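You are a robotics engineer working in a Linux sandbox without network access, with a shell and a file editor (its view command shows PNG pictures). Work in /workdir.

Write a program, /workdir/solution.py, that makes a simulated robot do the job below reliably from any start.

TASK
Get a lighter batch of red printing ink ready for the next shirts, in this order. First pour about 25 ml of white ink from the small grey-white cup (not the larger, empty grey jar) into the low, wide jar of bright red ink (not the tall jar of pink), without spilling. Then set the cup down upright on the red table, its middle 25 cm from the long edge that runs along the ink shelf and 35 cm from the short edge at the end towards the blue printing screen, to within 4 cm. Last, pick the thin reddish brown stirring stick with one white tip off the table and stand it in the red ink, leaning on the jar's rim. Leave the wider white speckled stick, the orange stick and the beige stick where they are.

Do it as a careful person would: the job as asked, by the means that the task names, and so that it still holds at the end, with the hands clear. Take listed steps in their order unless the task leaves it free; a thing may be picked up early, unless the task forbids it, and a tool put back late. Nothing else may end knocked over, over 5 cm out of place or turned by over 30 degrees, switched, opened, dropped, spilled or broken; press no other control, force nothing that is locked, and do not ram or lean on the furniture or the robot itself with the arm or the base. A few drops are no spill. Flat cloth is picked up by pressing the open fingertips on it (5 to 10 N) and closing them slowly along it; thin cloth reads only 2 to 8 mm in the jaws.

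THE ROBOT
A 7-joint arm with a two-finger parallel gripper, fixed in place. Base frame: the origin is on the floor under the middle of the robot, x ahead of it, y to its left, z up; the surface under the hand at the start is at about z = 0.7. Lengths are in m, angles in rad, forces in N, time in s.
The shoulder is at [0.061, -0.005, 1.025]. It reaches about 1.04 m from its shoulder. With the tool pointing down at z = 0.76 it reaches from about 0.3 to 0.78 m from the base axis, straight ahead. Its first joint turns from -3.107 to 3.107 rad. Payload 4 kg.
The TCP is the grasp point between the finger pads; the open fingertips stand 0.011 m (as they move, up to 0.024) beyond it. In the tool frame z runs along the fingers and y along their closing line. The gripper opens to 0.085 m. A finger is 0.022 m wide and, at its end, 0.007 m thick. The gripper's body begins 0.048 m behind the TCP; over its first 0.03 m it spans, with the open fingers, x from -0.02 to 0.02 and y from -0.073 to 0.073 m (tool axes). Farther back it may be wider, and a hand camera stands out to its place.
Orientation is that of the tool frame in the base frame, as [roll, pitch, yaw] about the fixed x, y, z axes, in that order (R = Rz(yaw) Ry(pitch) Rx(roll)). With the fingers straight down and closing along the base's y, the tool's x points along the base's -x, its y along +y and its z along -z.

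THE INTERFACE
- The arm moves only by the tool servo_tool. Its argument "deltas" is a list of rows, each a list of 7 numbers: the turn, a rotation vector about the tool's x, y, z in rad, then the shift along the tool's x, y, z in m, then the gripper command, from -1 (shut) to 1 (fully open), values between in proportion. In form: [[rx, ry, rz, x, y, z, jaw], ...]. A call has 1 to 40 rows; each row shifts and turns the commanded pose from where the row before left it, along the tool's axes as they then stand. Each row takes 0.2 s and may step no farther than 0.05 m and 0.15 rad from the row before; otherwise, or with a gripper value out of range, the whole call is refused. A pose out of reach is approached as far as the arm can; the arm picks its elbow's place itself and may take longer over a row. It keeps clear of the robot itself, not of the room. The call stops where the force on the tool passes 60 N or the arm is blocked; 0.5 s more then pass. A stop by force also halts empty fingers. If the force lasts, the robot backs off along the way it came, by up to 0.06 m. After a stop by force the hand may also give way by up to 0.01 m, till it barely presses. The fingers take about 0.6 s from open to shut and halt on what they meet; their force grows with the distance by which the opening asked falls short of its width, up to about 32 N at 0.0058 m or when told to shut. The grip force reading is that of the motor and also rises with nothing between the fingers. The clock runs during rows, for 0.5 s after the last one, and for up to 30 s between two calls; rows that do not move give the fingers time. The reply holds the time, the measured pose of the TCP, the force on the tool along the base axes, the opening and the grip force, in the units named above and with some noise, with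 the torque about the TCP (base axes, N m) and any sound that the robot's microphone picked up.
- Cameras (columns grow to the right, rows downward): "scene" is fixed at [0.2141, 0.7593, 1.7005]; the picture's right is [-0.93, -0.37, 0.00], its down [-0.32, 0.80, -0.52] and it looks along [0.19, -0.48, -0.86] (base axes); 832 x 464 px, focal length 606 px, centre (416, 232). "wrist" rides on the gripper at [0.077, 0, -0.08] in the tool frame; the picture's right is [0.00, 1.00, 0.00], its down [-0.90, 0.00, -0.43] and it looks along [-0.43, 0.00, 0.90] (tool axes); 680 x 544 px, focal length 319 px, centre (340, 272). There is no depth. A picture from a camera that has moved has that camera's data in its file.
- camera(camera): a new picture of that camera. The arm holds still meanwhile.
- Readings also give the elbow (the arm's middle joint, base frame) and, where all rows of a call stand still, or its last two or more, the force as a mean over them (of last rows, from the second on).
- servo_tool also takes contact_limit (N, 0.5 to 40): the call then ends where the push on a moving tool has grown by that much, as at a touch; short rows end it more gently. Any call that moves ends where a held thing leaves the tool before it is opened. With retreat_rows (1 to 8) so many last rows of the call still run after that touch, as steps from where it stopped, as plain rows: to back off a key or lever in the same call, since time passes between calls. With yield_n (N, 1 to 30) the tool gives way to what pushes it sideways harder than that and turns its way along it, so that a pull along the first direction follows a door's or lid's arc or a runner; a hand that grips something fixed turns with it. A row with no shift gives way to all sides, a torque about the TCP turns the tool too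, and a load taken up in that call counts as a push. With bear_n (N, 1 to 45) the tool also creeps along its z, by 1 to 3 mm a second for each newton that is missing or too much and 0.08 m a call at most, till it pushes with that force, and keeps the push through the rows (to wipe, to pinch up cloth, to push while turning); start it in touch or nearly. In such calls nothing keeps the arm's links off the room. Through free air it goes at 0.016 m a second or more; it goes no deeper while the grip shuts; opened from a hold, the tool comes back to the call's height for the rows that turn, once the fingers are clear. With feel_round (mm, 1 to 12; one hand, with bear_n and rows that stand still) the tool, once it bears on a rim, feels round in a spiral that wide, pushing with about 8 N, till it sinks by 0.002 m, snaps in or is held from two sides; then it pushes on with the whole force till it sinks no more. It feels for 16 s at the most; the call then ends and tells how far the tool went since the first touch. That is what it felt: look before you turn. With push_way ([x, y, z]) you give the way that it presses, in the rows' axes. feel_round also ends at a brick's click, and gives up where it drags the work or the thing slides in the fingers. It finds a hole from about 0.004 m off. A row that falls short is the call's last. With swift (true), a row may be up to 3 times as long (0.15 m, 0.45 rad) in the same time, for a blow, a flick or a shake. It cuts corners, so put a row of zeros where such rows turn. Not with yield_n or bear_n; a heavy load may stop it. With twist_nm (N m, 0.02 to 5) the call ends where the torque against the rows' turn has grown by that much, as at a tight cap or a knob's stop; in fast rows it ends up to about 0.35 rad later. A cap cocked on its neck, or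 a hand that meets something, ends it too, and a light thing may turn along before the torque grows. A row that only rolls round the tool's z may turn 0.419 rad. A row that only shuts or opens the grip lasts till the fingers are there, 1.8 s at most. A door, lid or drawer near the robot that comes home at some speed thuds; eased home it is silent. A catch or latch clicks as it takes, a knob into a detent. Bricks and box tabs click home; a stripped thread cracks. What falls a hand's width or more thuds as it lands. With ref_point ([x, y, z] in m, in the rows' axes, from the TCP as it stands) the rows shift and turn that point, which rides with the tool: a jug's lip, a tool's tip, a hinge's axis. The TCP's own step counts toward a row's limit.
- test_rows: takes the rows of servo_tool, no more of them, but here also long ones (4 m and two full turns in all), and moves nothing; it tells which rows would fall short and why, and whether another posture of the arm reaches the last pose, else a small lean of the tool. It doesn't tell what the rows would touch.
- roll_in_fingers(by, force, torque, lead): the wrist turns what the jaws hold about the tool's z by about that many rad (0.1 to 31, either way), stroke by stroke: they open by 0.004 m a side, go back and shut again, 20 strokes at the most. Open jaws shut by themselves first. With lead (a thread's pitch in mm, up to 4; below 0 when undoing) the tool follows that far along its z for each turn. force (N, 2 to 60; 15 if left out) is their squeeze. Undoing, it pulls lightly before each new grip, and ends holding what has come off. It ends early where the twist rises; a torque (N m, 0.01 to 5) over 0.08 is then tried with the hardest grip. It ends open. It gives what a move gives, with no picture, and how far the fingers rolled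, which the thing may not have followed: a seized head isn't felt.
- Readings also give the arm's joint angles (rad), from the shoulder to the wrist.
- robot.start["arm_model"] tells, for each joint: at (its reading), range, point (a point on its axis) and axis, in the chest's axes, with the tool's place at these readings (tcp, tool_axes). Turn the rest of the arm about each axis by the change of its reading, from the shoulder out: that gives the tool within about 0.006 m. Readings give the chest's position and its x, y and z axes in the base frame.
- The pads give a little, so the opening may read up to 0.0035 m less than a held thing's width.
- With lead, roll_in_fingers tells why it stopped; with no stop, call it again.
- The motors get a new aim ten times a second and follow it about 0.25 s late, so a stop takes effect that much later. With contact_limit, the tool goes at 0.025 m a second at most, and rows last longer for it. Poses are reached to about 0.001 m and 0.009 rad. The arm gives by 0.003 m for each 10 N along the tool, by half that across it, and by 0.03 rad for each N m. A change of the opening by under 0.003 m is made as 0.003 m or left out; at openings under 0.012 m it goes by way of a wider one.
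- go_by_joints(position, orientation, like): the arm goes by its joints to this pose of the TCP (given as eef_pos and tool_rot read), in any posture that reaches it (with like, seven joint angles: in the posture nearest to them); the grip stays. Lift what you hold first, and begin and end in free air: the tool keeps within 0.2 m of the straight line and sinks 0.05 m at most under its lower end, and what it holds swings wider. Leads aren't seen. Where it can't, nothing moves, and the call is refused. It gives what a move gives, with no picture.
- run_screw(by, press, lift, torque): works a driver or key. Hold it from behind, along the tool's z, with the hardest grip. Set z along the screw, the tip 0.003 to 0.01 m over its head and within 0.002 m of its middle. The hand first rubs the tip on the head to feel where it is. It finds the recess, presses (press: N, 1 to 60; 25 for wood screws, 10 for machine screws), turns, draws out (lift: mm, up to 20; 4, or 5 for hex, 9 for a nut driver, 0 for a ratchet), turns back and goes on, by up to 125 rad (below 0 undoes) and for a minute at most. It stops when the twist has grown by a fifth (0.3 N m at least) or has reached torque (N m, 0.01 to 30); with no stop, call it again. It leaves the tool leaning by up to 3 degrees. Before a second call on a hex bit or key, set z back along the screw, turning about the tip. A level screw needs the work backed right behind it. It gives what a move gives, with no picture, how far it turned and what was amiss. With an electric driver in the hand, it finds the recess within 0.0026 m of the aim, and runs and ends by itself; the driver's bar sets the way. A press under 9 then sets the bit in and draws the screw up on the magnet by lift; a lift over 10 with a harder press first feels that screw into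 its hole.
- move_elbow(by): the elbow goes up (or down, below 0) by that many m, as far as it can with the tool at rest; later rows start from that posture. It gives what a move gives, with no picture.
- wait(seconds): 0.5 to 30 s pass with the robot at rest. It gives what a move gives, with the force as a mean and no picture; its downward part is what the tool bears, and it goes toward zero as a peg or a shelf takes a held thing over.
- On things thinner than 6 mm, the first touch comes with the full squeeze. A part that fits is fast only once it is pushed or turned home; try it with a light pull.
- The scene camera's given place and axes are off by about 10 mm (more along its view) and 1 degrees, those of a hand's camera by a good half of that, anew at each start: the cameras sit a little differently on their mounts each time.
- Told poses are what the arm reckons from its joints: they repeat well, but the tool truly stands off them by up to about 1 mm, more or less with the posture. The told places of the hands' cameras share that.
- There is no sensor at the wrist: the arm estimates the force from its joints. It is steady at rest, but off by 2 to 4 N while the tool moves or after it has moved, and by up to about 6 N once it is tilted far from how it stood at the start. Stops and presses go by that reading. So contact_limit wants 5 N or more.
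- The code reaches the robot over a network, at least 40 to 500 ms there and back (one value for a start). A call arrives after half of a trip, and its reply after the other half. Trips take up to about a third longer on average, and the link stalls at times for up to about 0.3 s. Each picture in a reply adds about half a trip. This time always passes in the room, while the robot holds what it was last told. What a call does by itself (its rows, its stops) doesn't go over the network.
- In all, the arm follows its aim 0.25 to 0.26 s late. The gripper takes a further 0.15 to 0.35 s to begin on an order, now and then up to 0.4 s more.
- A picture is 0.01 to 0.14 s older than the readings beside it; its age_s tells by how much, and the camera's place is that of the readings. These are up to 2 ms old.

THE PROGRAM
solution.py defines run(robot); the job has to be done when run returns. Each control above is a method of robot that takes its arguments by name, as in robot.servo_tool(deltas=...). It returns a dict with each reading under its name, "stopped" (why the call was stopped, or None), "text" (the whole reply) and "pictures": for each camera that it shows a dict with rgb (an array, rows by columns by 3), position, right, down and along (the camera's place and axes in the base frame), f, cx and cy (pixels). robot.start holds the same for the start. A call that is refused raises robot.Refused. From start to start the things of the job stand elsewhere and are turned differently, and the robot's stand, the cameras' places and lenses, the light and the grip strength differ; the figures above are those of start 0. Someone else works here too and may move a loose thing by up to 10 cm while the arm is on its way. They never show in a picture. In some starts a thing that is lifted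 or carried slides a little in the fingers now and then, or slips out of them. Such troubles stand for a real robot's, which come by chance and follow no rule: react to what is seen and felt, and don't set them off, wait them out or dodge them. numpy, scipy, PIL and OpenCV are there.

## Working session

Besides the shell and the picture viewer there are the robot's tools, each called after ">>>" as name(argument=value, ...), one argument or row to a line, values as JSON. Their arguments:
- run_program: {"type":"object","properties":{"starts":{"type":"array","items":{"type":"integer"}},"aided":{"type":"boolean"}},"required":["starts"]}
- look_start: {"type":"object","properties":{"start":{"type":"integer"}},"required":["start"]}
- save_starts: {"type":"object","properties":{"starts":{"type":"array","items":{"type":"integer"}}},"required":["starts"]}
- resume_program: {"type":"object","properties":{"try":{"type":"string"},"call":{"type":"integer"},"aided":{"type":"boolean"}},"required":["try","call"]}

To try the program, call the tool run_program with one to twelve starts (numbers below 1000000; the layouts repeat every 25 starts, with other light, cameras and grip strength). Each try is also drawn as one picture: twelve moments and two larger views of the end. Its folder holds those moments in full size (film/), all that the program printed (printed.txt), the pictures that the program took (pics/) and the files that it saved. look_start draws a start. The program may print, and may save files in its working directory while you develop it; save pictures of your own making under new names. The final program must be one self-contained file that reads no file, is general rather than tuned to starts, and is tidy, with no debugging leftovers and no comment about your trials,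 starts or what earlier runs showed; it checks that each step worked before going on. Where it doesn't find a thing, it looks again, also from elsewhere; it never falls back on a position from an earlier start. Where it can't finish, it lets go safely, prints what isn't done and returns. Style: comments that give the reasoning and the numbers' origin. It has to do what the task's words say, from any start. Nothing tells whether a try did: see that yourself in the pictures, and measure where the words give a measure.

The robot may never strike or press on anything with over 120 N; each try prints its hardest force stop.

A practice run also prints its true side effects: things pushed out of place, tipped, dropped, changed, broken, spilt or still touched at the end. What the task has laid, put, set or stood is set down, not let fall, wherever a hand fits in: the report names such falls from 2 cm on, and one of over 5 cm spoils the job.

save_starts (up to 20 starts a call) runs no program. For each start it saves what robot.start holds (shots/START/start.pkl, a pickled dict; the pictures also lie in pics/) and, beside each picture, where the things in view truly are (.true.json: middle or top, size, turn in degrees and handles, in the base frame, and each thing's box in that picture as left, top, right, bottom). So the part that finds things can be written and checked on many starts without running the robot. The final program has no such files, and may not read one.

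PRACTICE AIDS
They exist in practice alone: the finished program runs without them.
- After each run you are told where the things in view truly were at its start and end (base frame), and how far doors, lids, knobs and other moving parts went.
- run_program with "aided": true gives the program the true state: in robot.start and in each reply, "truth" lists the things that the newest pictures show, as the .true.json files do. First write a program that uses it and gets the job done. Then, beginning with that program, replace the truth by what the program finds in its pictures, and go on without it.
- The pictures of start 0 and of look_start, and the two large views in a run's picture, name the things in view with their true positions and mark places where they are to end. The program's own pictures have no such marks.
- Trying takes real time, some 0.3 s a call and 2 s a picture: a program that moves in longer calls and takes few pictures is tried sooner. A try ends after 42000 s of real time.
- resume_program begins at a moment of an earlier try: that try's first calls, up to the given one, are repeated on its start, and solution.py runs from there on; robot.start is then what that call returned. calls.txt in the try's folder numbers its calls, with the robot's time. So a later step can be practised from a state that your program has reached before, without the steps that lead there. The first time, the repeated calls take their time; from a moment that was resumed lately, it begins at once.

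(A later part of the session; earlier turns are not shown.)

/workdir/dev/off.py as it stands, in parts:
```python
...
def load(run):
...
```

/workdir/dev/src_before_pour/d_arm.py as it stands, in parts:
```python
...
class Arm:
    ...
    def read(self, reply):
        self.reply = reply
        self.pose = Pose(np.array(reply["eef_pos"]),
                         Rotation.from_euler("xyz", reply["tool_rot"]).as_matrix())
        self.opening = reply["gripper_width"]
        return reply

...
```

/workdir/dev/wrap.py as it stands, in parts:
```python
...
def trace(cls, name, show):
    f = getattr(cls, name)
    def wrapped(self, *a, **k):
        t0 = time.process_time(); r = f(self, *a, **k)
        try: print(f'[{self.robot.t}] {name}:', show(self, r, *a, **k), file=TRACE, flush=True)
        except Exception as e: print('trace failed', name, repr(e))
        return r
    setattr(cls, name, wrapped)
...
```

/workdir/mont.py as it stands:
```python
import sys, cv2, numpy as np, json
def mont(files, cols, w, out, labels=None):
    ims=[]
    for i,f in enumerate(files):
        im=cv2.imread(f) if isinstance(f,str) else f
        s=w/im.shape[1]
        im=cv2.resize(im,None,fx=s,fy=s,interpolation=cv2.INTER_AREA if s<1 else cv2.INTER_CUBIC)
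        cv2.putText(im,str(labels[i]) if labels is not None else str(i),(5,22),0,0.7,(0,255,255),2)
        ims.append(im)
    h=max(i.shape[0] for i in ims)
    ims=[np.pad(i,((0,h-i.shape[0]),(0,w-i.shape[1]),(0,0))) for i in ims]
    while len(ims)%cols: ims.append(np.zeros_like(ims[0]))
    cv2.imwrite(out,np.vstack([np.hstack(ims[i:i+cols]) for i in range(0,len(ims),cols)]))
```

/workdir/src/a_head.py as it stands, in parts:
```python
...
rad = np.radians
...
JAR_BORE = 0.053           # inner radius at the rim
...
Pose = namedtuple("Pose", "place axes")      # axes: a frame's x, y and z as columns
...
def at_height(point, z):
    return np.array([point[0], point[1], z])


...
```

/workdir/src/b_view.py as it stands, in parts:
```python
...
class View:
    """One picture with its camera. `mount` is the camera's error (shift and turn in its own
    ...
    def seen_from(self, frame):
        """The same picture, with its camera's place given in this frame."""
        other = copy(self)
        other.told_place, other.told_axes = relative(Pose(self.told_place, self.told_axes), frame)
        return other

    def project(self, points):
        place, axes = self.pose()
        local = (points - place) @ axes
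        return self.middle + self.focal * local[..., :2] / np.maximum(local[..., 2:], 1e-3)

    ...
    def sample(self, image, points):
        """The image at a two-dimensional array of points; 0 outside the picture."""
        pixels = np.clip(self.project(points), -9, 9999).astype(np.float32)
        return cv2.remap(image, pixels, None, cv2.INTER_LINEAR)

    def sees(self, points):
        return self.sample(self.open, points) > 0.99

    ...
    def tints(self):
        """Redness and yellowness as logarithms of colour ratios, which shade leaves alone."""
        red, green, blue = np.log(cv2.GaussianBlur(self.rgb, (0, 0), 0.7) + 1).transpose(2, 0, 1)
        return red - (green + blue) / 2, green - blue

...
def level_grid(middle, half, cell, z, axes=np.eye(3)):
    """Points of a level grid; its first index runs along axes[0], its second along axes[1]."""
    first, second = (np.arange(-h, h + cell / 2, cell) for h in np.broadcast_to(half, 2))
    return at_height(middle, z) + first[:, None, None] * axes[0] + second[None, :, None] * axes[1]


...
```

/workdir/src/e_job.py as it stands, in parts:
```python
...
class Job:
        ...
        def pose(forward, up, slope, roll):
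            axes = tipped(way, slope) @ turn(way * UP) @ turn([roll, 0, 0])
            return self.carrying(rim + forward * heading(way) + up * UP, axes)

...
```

View /workdir/v/m.png

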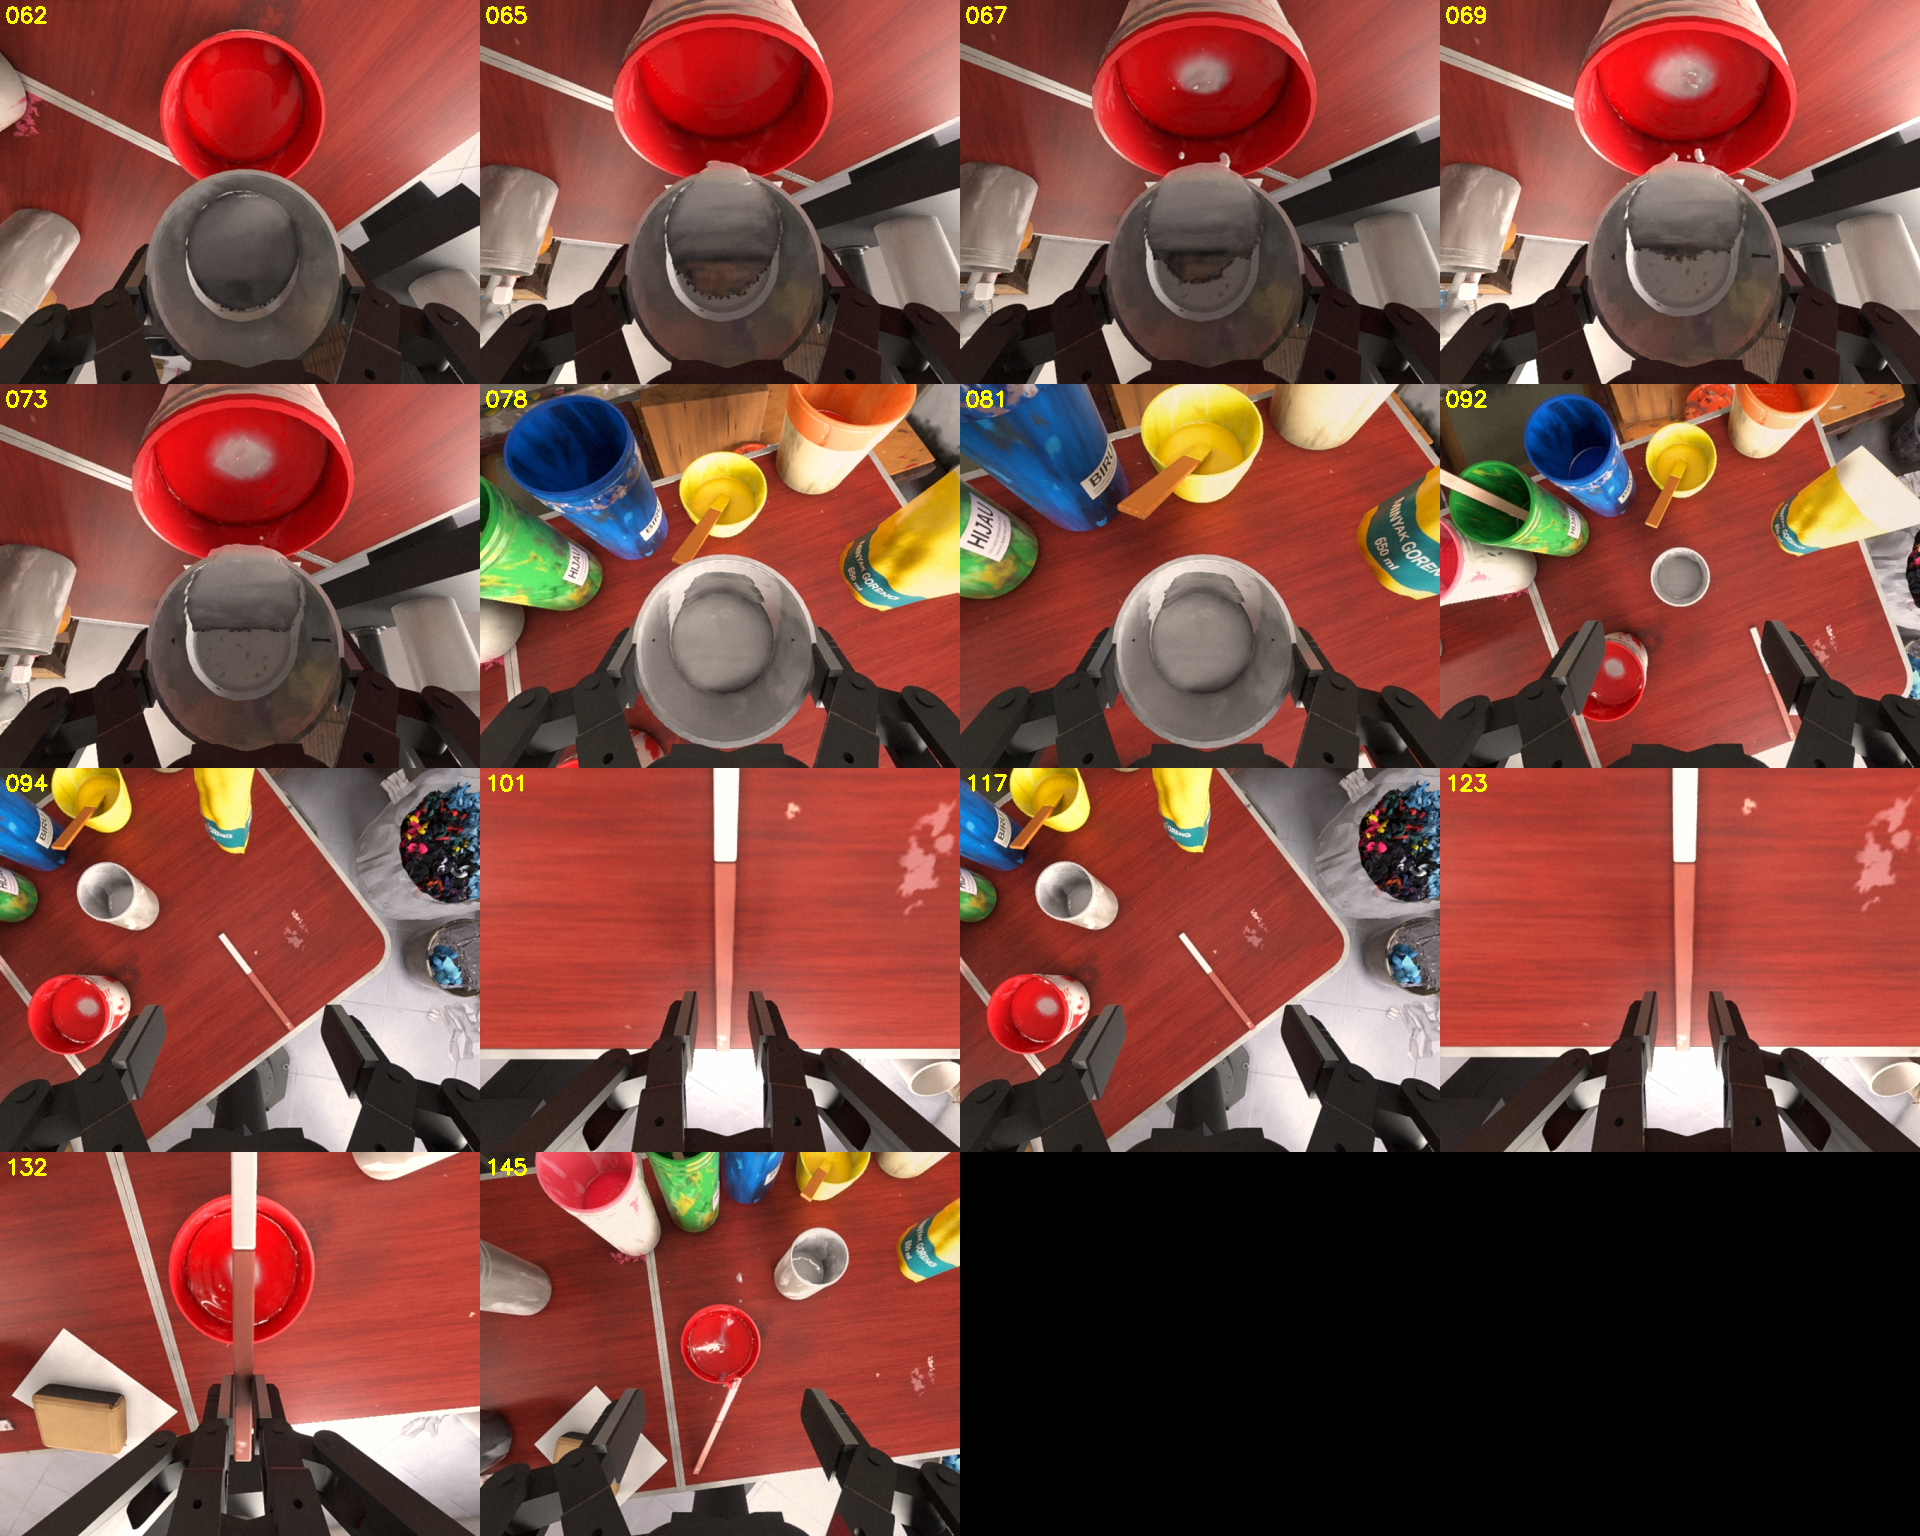

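```bash
cd /workdir && cat > t62.py <<'EOF'
exec(open('dev/off.py').read())
import re
out=[]
for f in sorted(glob.glob('runs/02[12]_start*/log.pkl'))+sorted(glob.glob('runs/01[5-9]_start*/log.pkl')):
    run=f.split('/')[1]
    try: tr=open(f'runs/{run}/trace.txt').read()
    except: continue
    mt=re.findall(r"calibrate: \('mount', (\[.*?\]), (\[.*?\])",tr)
    if not mt: continue
    V,S,m=load(run); m[:3]=np.array(eval(mt[-1][0]))/1e3; m[3:]=rad(eval(mt[-1][1]))
    for v in V:
        if 'stand_stick' in v.tag and 0.008<v.read['gripper_width']<0.013:
            st=[x for x in (v.truth or v.read.get('truth') or []) if x['name']=='stirring stick' and abs(x['size'][2]-0.215)<1e-3]
            if not st: continue
            c=(np.array(st[0]['centre'])-v.tool.place)@v.tool.axes
            out.append(dict(run=run,rgb=v.rgb.astype(np.uint8),place=v.told_place,axes=v.told_axes,f=v.focal,mid=v.middle,mount=m.copy(),tool=tuple(v.tool),c=c,tilt=st[0]['tilt'],w=v.read['gripper_width']))
            print(run,np.round(c*1e3),st[0]['tilt'],st[0]['size'])
pickle.dump(out,open('v/held_sticks.pkl','wb'))
from mont import mont
mont([o['rgb'][:,240:440,::-1].copy() for o in out],12,160,'v/m.png',[o['run'][9:] for o in out])
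EOF
python t62.py
```

```text
021_start100 [53.  0. 22.] 90 [0.011, 0.004, 0.215]
021_start101 [53.  0. 22.] 90 [0.011, 0.004, 0.215]
021_start102 [53.  0. 25.] 88 [0.011, 0.004, 0.215]
021_start104 [53. -0. 22.] 90 [0.011, 0.004, 0.215]
021_start105 [54.  0. 22.] 90 [0.011, 0.004, 0.215]
021_start106 [52.  0. 23.] 90 [0.011, 0.004, 0.215]
021_start106 [52.  0. 22.] 90 [0.011, 0.004, 0.215]
021_start108 [54.  0. 22.] 90 [0.011, 0.004, 0.215]
021_start109 [53. -0. 23.] 90 [0.011, 0.004, 0.215]
021_start111 [53.  0. 22.] 90 [0.011, 0.004, 0.215]
021_start53 [53. -0. 22.] 90 [0.011, 0.004, 0.215]
022_start107 [53.  0. 29.] 84 [0.011, 0.004, 0.215]
022_start110 [52. -0. 25.] 87 [0.011, 0.004, 0.215]
022_start111 [53. -0. 22.] 90 [0.011, 0.004, 0.215]
022_start125 [53. -0. 22.] 90 [0.011, 0.004, 0.215]
022_start126 [54. -0. 21.] 90 [0.011, 0.004, 0.215]
022_start127 [52.  1. 22.] 90 [0.011, 0.004, 0.215]
022_start128 [52.  0. 23.] 90 [0.011, 0.004, 0.215]
022_start129 [53.  0. 22.] 90 [0.011, 0.004, 0.215]
022_start130 [49.  1. 22.] 90 [0.011, 0.004, 0.215]
022_start131 [54.  1. 30.] 83 [0.011, 0.004, 0.215]
022_start133 [53.  0. 21.] 90 [0.011, 0.004, 0.215]
022_start134 [51.  1. 25.] 88 [0.011, 0.004, 0.215]
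```

View /workdir/v/m.png

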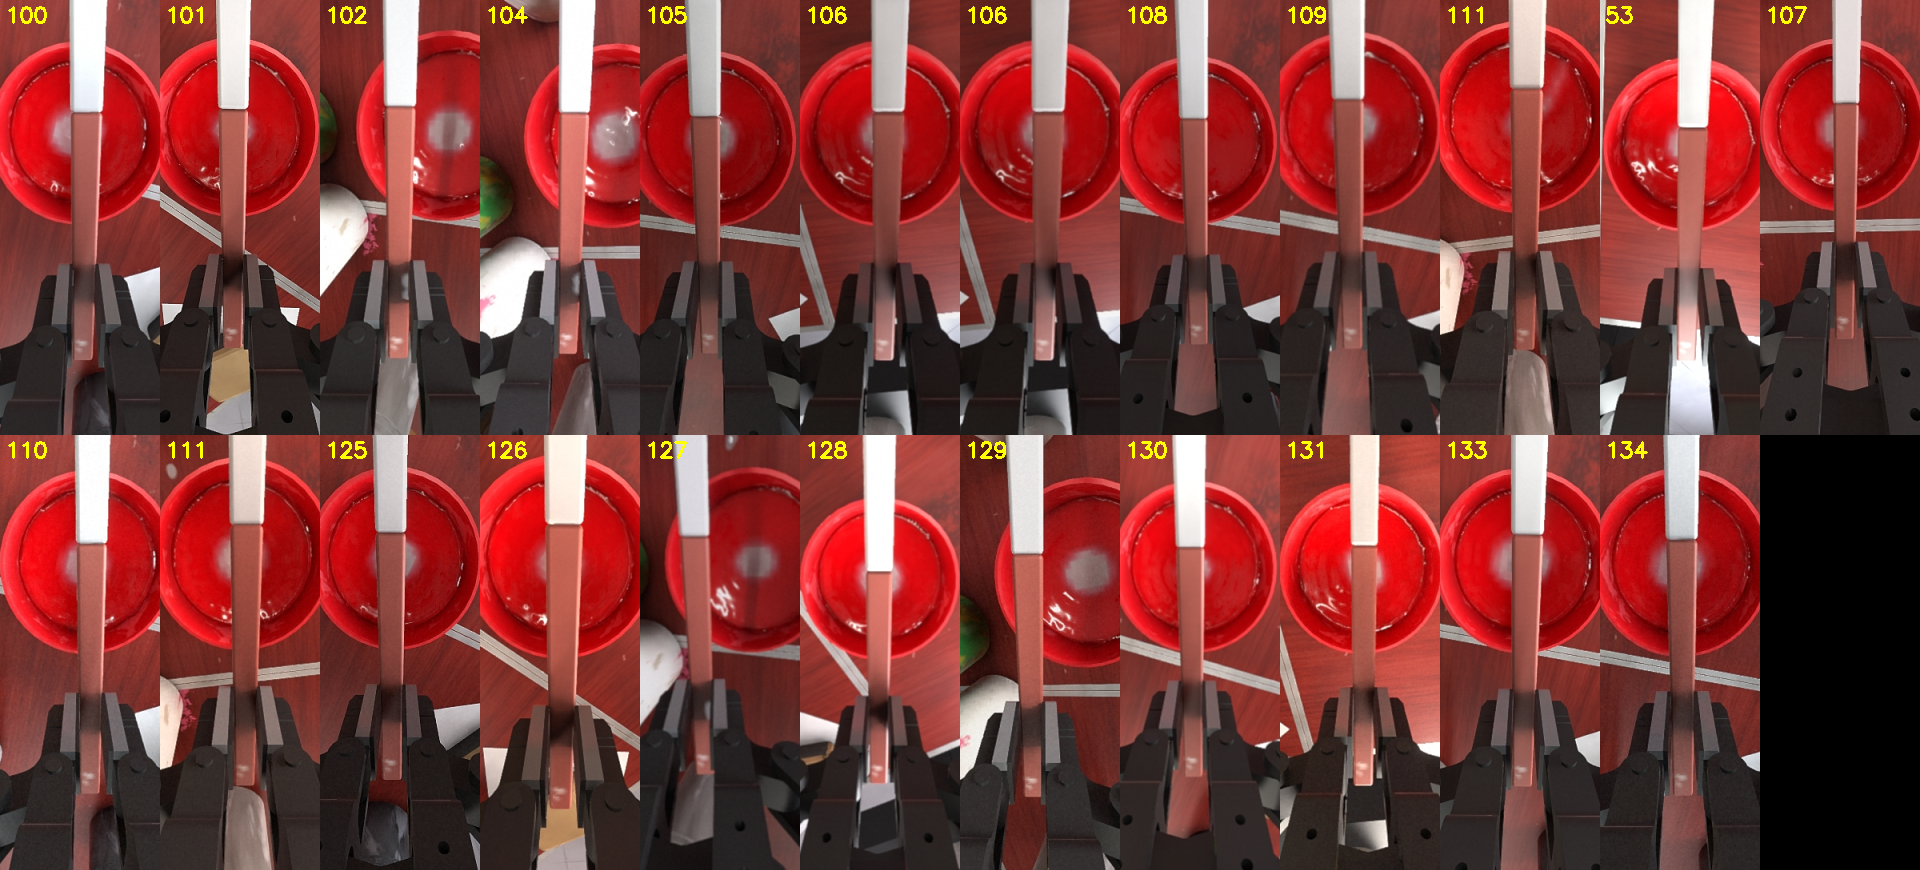

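```bash
cd /workdir && cat > t63.py <<'EOF'
exec(open('dev/off.py').read())
for o in pickle.load(open('v/held_sticks.pkl','rb')):
    v=View(dict(rgb=o['rgb'],position=o['place'],right=o['axes'][:,0],down=o['axes'][:,1],along=o['axes'][:,2],f=o['f'],cx=o['mid'][0]+.5,cy=o['mid'][1]+.5),o['mount'])
    loc=v.seen_from(Pose(*o['tool']))
    xs=np.arange(0.081,0.1,0.001); ys=np.linspace(-0.012,0.012,241)
    P=np.stack(np.broadcast_arrays(xs[:,None],ys[None],0.0205),-1)
    g=loc.sample(v.rgb[...,1],P); ok=loc.sees(P).all(1)
    s=ndimage.gaussian_filter1d(g,3,axis=1,order=1)
    w=(ys[s.argmin(1)]-ys[s.argmax(1)])[ok]
    cam=loc.pose()[0]
    W=0.0122
    drop=(0.0205-cam[2])*(W/np.mean(w)-1)
    print(o['run'],90-o['tilt'],np.round(o['c'][2]*1e3),ok.sum(),'w',np.round(np.mean(w)*1e3,2),np.round(np.std(w)*1e3,2),'sag',np.round(np.degrees(drop/0.1),1),'max',g.max().round())
EOF
python t63.py; grep -H "white" runs/022_*/trace.txt | sed 's/.*022_//' | cut -c1-120
```

```text
021_start100 0 22.0 20 w 11.24 0.07 sag 4.7 max 255.0
021_start101 0 22.0 20 w 11.42 0.05 sag 4.1 max 255.0
021_start102 2 25.0 20 w 10.96 0.1 sag 6.3 max 255.0
021_start104 0 22.0 20 w 11.21 0.07 sag 5.1 max 255.0
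021_start105 0 22.0 20 w 11.38 0.29 sag 4.2 max 234.0
021_start106 0 23.0 20 w 11.22 0.1 sag 4.7 max 221.0
021_start106 0 22.0 20 w 11.21 0.1 sag 4.8 max 223.0
021_start108 0 22.0 20 w 11.16 0.33 sag 5.8 max 251.0
021_start109 0 23.0 20 w 11.24 0.09 sag 4.8 max 255.0
021_start111 0 22.0 16 w 11.0 0.39 sag 5.9 max 254.0
021_start53 0 22.0 20 w 11.18 0.09 sag 5.2 max 255.0
022_start107 6 29.0 20 w 10.18 0.28 sag 12.6 max 232.0
022_start110 3 25.0 20 w 10.62 0.1 sag 8.2 max 255.0
022_start111 0 22.0 16 w 10.99 0.32 sag 5.9 max 253.0
022_start125 0 22.0 20 w 11.16 0.09 sag 5.5 max 238.0
022_start126 0 21.0 15 w 11.19 0.09 sag 4.3 max 255.0
022_start127 0 22.0 20 w 11.02 0.07 sag 6.3 max 229.0
022_start128 0 23.0 20 w 11.34 0.12 sag 4.7 max 255.0
022_start129 0 22.0 20 w 11.07 0.06 sag 5.6 max 246.0
022_start130 0 22.0 20 w 11.36 0.13 sag 4.6 max 255.0
022_start131 7 30.0 20 w 10.15 0.13 sag 12.5 max 255.0
022_start133 0 21.0 20 w 11.31 0.09 sag 4.4 max 255.0
022_start134 2 25.0 20 w 10.66 0.09 sag 7.8 max 255.0
start107/trace.txt:   white 10[104.4] drain: (np.True_, 'aim', 75.63, 'fill', 140.6)
start110/trace.txt:   white 9[161.1] drain: (np.True_, 'aim', 75.46, 'fill', 141.3)
start111/trace.txt:   white 8[103.1] drain: (np.True_, 'aim', 73.43, 'fill', 150.3)
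start125/trace.txt:   white 9[106.2] drain: (np.True_, 'aim', 79.41, 'fill', 123.9)
start126/trace.txt:   white 9[102.2] drain: (np.True_, 'aim', 73.39, 'fill', 150.4)
start127/trace.txt:   white 7[103.2] drain: (np.True_, 'aim', 81.95, 'fill', 112.8)
start128/trace.txt:   white 11[119.6] drain: (np.True_, 'aim', 74.97, 'fill', 143.5)
start129/trace.txt:   white 9[100.1] drain: (np.True_, 'aim', 79.11, 'fill', 125.3)
start130/trace.txt:   white 12[154.2] drain: (np.True_, 'aim', 76.2, 'fill', 138.1)
start131/trace.txt:   white 8[133.6] drain: (np.True_, 'aim', 79.93, 'fill', 121.6)
start133/trace.txt:   white 10[108.4] drain: (np.True_, 'aim', 81.56, 'fill', 114.5)
start134/trace.txt:   white 12[110.6] drain: (np.True_, 'aim', 75.49, 'fill', 141.2)
```

```bash
cd /workdir && cat t58.py; cat > t64.py <<'EOF'
exec(open('dev/off.py').read())
import re
from mont import mont
ims=[];lab=[]
for f in sorted(glob.glob('runs/02[12]_start*/log.pkl')):
    run=f.split('/')[1]
    tr=open(f'runs/{run}/trace.txt').read()
    mt=re.findall(r"calibrate: \('mount', (\[.*?\]), (\[.*?\])",tr)
    V,S,m=load(run); m[:3]=np.array(eval(mt[-1][0]))/1e3; m[3:]=rad(eval(mt[-1][1]))
    out=[]
    for v in V:
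        if 'drain' in v.tag or 'watch' in v.tag:
            jar=[x for x in v.truth if x['name']=='red ink jar'][0]
            rim=at_height(jar['centre'],0.785)
            grid = level_grid(rim, JAR_BORE, 0.001, rim[2])
            mouth = (np.linalg.norm(grid - rim, axis=-1) < JAR_BORE - 0.008) & v.sees(grid)
            r=v.sample(v.tints[0],grid)
            out.append('/'.join(str(int(100*(mouth&(r<k)).sum()/mouth.sum())) for k in (1,1.5)))
            last=v
    print(run,out)
    ims.append(last.rgb[:260,160:520,::-1].astype(np.uint8).copy()); lab.append(run[2:3]+' '+run[9:]+' '+out[-1])
mont(ims,6,320,'v/m.png',lab)
EOF
python t64.py
```

```text
exec(open('dev/off.py').read())
def white(view, rim, th):
    grid = level_grid(rim, JAR_BORE, 0.001, rim[2])
    mouth = (np.linalg.norm(grid - rim, axis=-1) < JAR_BORE - 0.008) & view.sees(grid)
    return np.mean(view.sample(view.tints[0], grid)[mouth] < th)
for r in sys.argv[1:]:
    V,S,m=load(r); T,D,O,A=first_truth(V,S); calib(V,D,m); rim=at_height(D['red ink jar']['centre'],0.785)
    d=[v for v in V if 'drain' in v.tag or 'watch' in v.tag][:8]
    print(r,' | '.join(' '.join(f'{100*white(v,rim,th):.0f}' for v in d) for th in (0.7,1.0,1.4)))
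021_start100 ['2/7', '0/5', '16/24', '13/20', '16/23']
021_start101 ['3/8', '0/3', '9/13', '11/16', '14/18']
021_start102 ['2/5', '0/6', '12/19', '12/17', '14/19']
021_start104 ['8/11', '2/6', '16/24', '16/23', '19/26']
021_start105 ['1/3', '0/1', '7/10', '15/18', '12/15']
021_start106 ['1/1', '0/0', '6/8', '15/17', '12/15']
021_start107 ['1/3', '0/1']
021_start108 ['2/6', '0/1', '11/13', '15/17', '14/17']
021_start109 ['5/9', '0/5', '16/23', '14/20', '21/25']
021_start110 ['1/6', '0/4', '0/3', '0/7', '2/7', '0/7', '0/4', '0/9', '4/9', '0/8', '0/9', '4/8', '0/9', '0/9']
021_start111 ['4/5', '10/15', '18/26', '18/26', '18/23']
021_start53 ['1/10', '0/4', '4/11', '9/14', '14/18']
022_start107 ['3/6', '0/3', '10/15', '10/16', '11/14']
022_start110 ['2/7', '2/6', '10/19', '15/22', '11/15']
022_start111 ['7/8', '3/7', '10/16', '13/16', '13/18']
022_start125 ['5/8', '2/4', '8/10', '13/16', '13/16']
022_start126 ['2/4', '2/4', '0/2', '8/13', '11/15', '11/15']
022_start127 ['3/5', '0/2', '12/14', '13/14', '9/13']
022_start128 ['4/13', '0/2', '10/16', '10/14', '12/15']
022_start129 ['0/2', '0/4', '14/20', '13/19', '10/16']
022_start130 ['4/8', '0/2', '12/16', '15/18', '14/17']
022_start131 ['5/6', '5/5', '12/14', '18/20', '13/16']
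022_start133 ['6/10', '1/4', '16/22', '16/21', '13/17']
022_start134 ['4/9', '1/6', '15/24', '14/21', '16/22']
```

View /workdir/v/m.png

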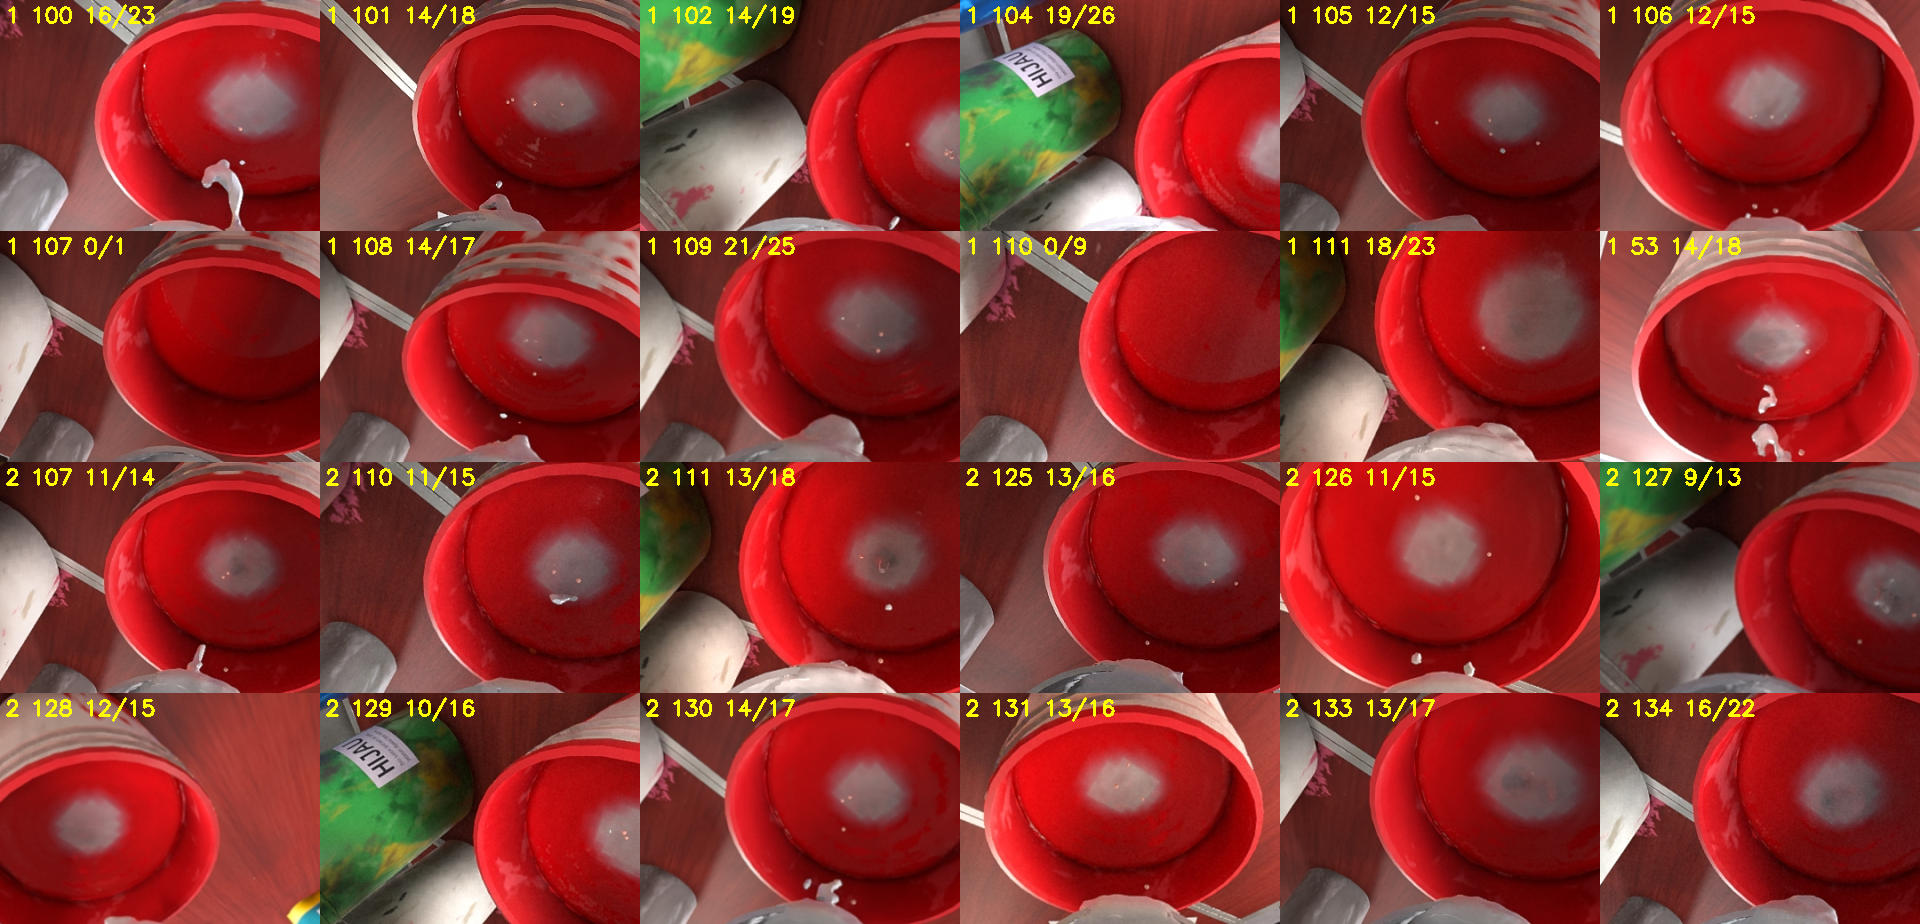

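```bash
cd /workdir && cat > t65.py <<'EOF'
import pickle,glob,numpy as np,cv2
from mont import mont
ims=[];lab=[]
for f in sorted(glob.glob('runs/02[12]_start*/log.pkl')):
    log=pickle.load(open(f,'rb'))
    print(f.split('/')[1],[(tag.split('/')[-3],d['eef_pos'][2],d['text'].split('\n')[0][:90] if d['eef_pos'][2]<0.98 else '') for tag,d in log if tag.endswith('rise') and 'eef_pos' in d and d['eef_pos'][2]<0.98])
    p=[d['pictures']['wrist']['rgb'] for t,d in log if 'wrist' in d.get('pictures',{})][-1]
    ims.append(np.asarray(p)[150:480,190:490,::-1].copy()); lab.append(f.split('/')[1][2:])
mont(ims,8,240,'v/m.png',lab)
EOF
python t65.py
```

```text
021_start100 []
021_start101 []
021_start102 []
021_start104 []
021_start105 []
021_start106 []
021_start107 [('attempt', 0.8834, 't: 95.6'), ('attempt', 0.8836, 't: 105.1'), ('attempt', 0.8838, 't: 114.5'), ('attempt', 0.8853, 't: 123.8'), ('attempt', 0.8955, 't: 138.4'), ('attempt', 0.8826, 't: 230.7')]
021_start108 []
021_start109 []
021_start110 [('attempt', 0.8854, 't: 118.6'), ('attempt', 0.8856, 't: 136.2'), ('attempt', 0.8859, 't: 153.2'), ('attempt', 0.8851, 't: 170.4'), ('attempt', 0.8834, 't: 184.9'), ('attempt', 0.8865, 't: 204.1'), ('attempt', 0.8886, 't: 219.2'), ('attempt', 0.889, 't: 234.3')]
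021_start111 [('attempt', 0.8813, 't: 95.0'), ('attempt', 0.8809, 't: 104.0')]
021_start53 []
022_start107 []
022_start110 []
022_start111 []
022_start125 []
022_start126 []
022_start127 []
022_start128 []
022_start129 []
022_start130 []
022_start131 [('stand_stick', 0.8934, 't: 245.1'), ('look_at', 0.8979, 't: 249.8')]
022_start133 []
022_start134 []
```

View /workdir/v/m.png

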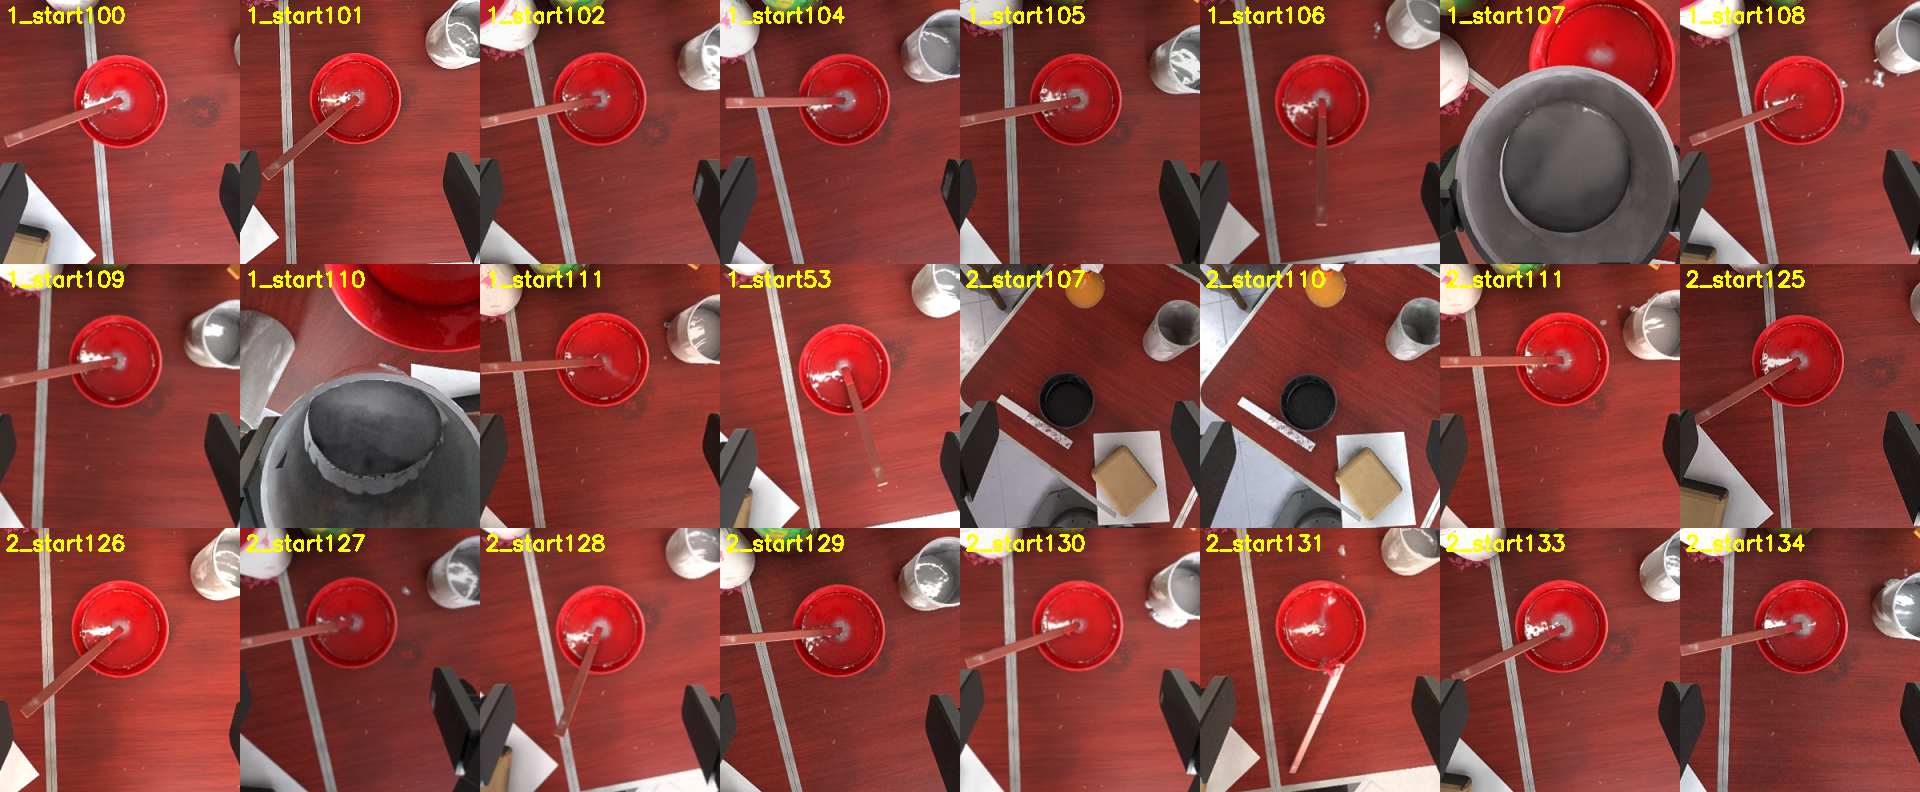

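```bash
cd /workdir && python - <<'EOF'
import pickle
log=pickle.load(open('runs/022_start131/log.pkl','rb'))
for i in (99,102,103,106): print(log[i][1]['text'][-700:],'\n')
EOF
cat runs/022_start131/calls.txt | sed -n 92,104p | cut -c1-150;  cat runs/022_start107/calls.txt | sed -n 95,104p | cut -c1-150
```

```text
t: 238.5
eef_pos: [0.4376, -0.0583, 0.8584]
tool_rot: [3.14, 0.901, -0.138]
contact_force: [0.2, 3.0, 2.4]
wrist_torque: [-0.02, -0.22, 0.48]
gripper_width: 0.0
gripper_force: 19.0
joint angles: [-0.162, 1.061, -0.031, 1.121, 0.028, 1.861, -0.007]
elbow: [0.421, -0.065, 1.2309]
joints allow a turn about the tool's z of: [3.665, -3.665]
chest position: [0.0001, -0.0, 1.0248]
chest axes: [[1.0, 0.0, 0.0], [0.0, 1.0, 0.0], [0.0, 0.0, 1.0]]
stopped in row 24: the force on the tool changed by as much as was asked; the commanded pose now lies on the row's line, as far along as the tool got 

t: 243.9
eef_pos: [0.4767, -0.0635, 0.8891]
tool_rot: [3.14, 0.901, -0.136]
contact_force: [0.3, 2.7, 0.0]
wrist_torque: [-0.11, -0.03, 0.29]
gripper_width: 0.02
gripper_force: 0.0
joint angles: [-0.157, 1.114, -0.026, 0.88, 0.026, 2.047, -0.002]
elbow: [0.432, -0.0639, 1.21]
joints allow a turn about the tool's z of: [3.142, -3.142]
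chest position: [0.0001, -0.0, 1.0248]
chest axes: [[1.0, 0.0, 0.0], [0.0, 1.0, 0.0], [0.0, 0.0, 1.0]] 

t: 245.1
eef_pos: [0.4769, -0.0637, 0.8934]
tool_rot: [-3.131, 0.896, -0.127]
contact_force: [0.9, 2.6, 0.3]
wrist_torque: [-0.08, 0.19, 0.27]
gripper_width: 0.02
gripper_force: 0.0
joint angles: [-0.161, 1.105, -0.028, 0.883, 0.024, 2.049, 0.003]
elbow: [0.4299, -0.0651, 1.2141]
out of reach, approached as far as the arm can: row 1 (row 1: joint 6 at its end (1 is at the shoulder); short by 0.012 m and 0.0 rad)
joints allow a turn about the tool's z of: [3.142, -3.142]
chest position: [0.0001, -0.0, 1.0248]
chest axes: [[1.0, 0.0, 0.0], [0.0, 1.0, 0.0], [0.0, 0.0, 1.0]] 

t: 249.8
eef_pos: [0.4774, -0.0642, 0.8979]
tool_rot: [-3.139, 0.889, -0.134]
contact_force: [0.9, 2.9, 1.1]
wrist_torque: [-0.02, 0.02, 0.26]
gripper_width: 0.0851
gripper_force: 0.0
joint angles: [-0.159, 1.094, -0.026, 0.885, 0.026, 2.051, 0.002]
elbow: [0.428, -0.0639, 1.218]
out of reach, approached as far as the arm can: row 1 (row 1: joint 6 at its end (1 is at the shoulder); short by 0.015 m and 0.0 rad)
joints allow a turn about the tool's z of: [3.142, -3.142]
chest position: [0.0001, -0.0, 1.0248]
chest axes: [[1.0, 0.0, 0.0], [0.0, 1.0, 0.0], [0.0, 0.0, 1.0]] 

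92 206.5 s servo_tool
93 207.9 s wait
94 211.3 s servo_tool
95 213.9 s servo_tool
96 214.4 s camera
97 217.2 s servo_tool
98 218.8 s servo_tool
99 220.3 s wait
100 223.8 s servo_tool
101 224.4 s test_rows
102 229.0 s servo_tool
103 229.5 s camera
104 232.7 s servo_tool
95 167.3 s servo_tool
96 167.4 s camera
97 169.8 s servo_tool
98 171.0 s servo_tool
99 172.1 s wait
100 175.3 s servo_tool
101 175.5 s test_rows
102 180.9 s servo_tool
103 181.0 s camera
104 183.7 s servo_tool
```

```bash
cd /workdir && cat > t66.py <<'EOF'
exec(open('dev/off.py').read())
from mont import mont
ims=[];lab=[]
for pat in sys.argv[1:]:
  for f in sorted(glob.glob(f'runs/{pat}/log.pkl')):
    run=f.split('/')[1]
    V,S,m=load(run)
    c=[v for v in V if 'on_spot' in v.tag]
    if not c: continue
    v=c[-1]
    ims.append(v.rgb[150:450,170:510,::-1].astype(np.uint8).copy()); lab.append(run[1:3]+' '+run[9:])
mont(ims,6,320,'v/m.png',lab)
EOF
sed -i "s/if 'on_spot' in v.tag/if 'locate\/look_at' in v.tag and v.read['t']>95 and 'on_spot' in v.tag/" t66.py; python - <<'EOF'
import pickle
log=pickle.load(open('/workdir/runs/022_start130/log.pkl','rb'))
print([t for t,d in log if d.get('pictures')][-8:])
EOF
```

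```text
['pour/drain/look/look', 'attempt/set_cup_down/check_cup/look', 'attempt/set_cup_down/check_cup/look', 'look_at/look_from/look/look', 'look_at/look_from/look/look', 'attempt/stand_stick/take_stick/look', 'stand_stick/confirm_jar/look/look', 'look_at/look_from/look/look']
```

```bash
cd /workdir && cat > t66.py <<'EOF'
exec(open('dev/off.py').read())
from mont import mont
ims=[];lab=[]
for pat in sys.argv[1:]:
  for f in sorted(glob.glob(f'runs/{pat}/log.pkl')):
    run=f.split('/')[1]
    V,S,m=load(run)
    i=[k for k,v in enumerate(V) if 'set_cup_down/check_cup' in v.tag]
    if not i: continue
    v=V[-1]
    T={t['name']:t for w in V for t in (w.truth or [])}
    if 'white mixing cup' not in T: continue
    mid=(np.array(T['white mixing cup']['centre'])+T['red ink jar']['centre'])/2
    if not v.sees(at_height(T['white mixing cup']['centre'],0.7)[None,None])[0,0]: v=V[i[-1]+1]
    c=np.clip(v.project(at_height(mid,0.7)).astype(int),[150,110],[530,434])
    ims.append(v.rgb[c[1]-110:c[1]+110,c[0]-150:c[0]+150,::-1].astype(np.uint8).copy()); lab.append(run[1:3]+' '+run[9:])
mont(ims,5,390,'v/m.png',lab)
EOF
python t66.py '021_start*' '022_start*'
```

```text
(no output)
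```

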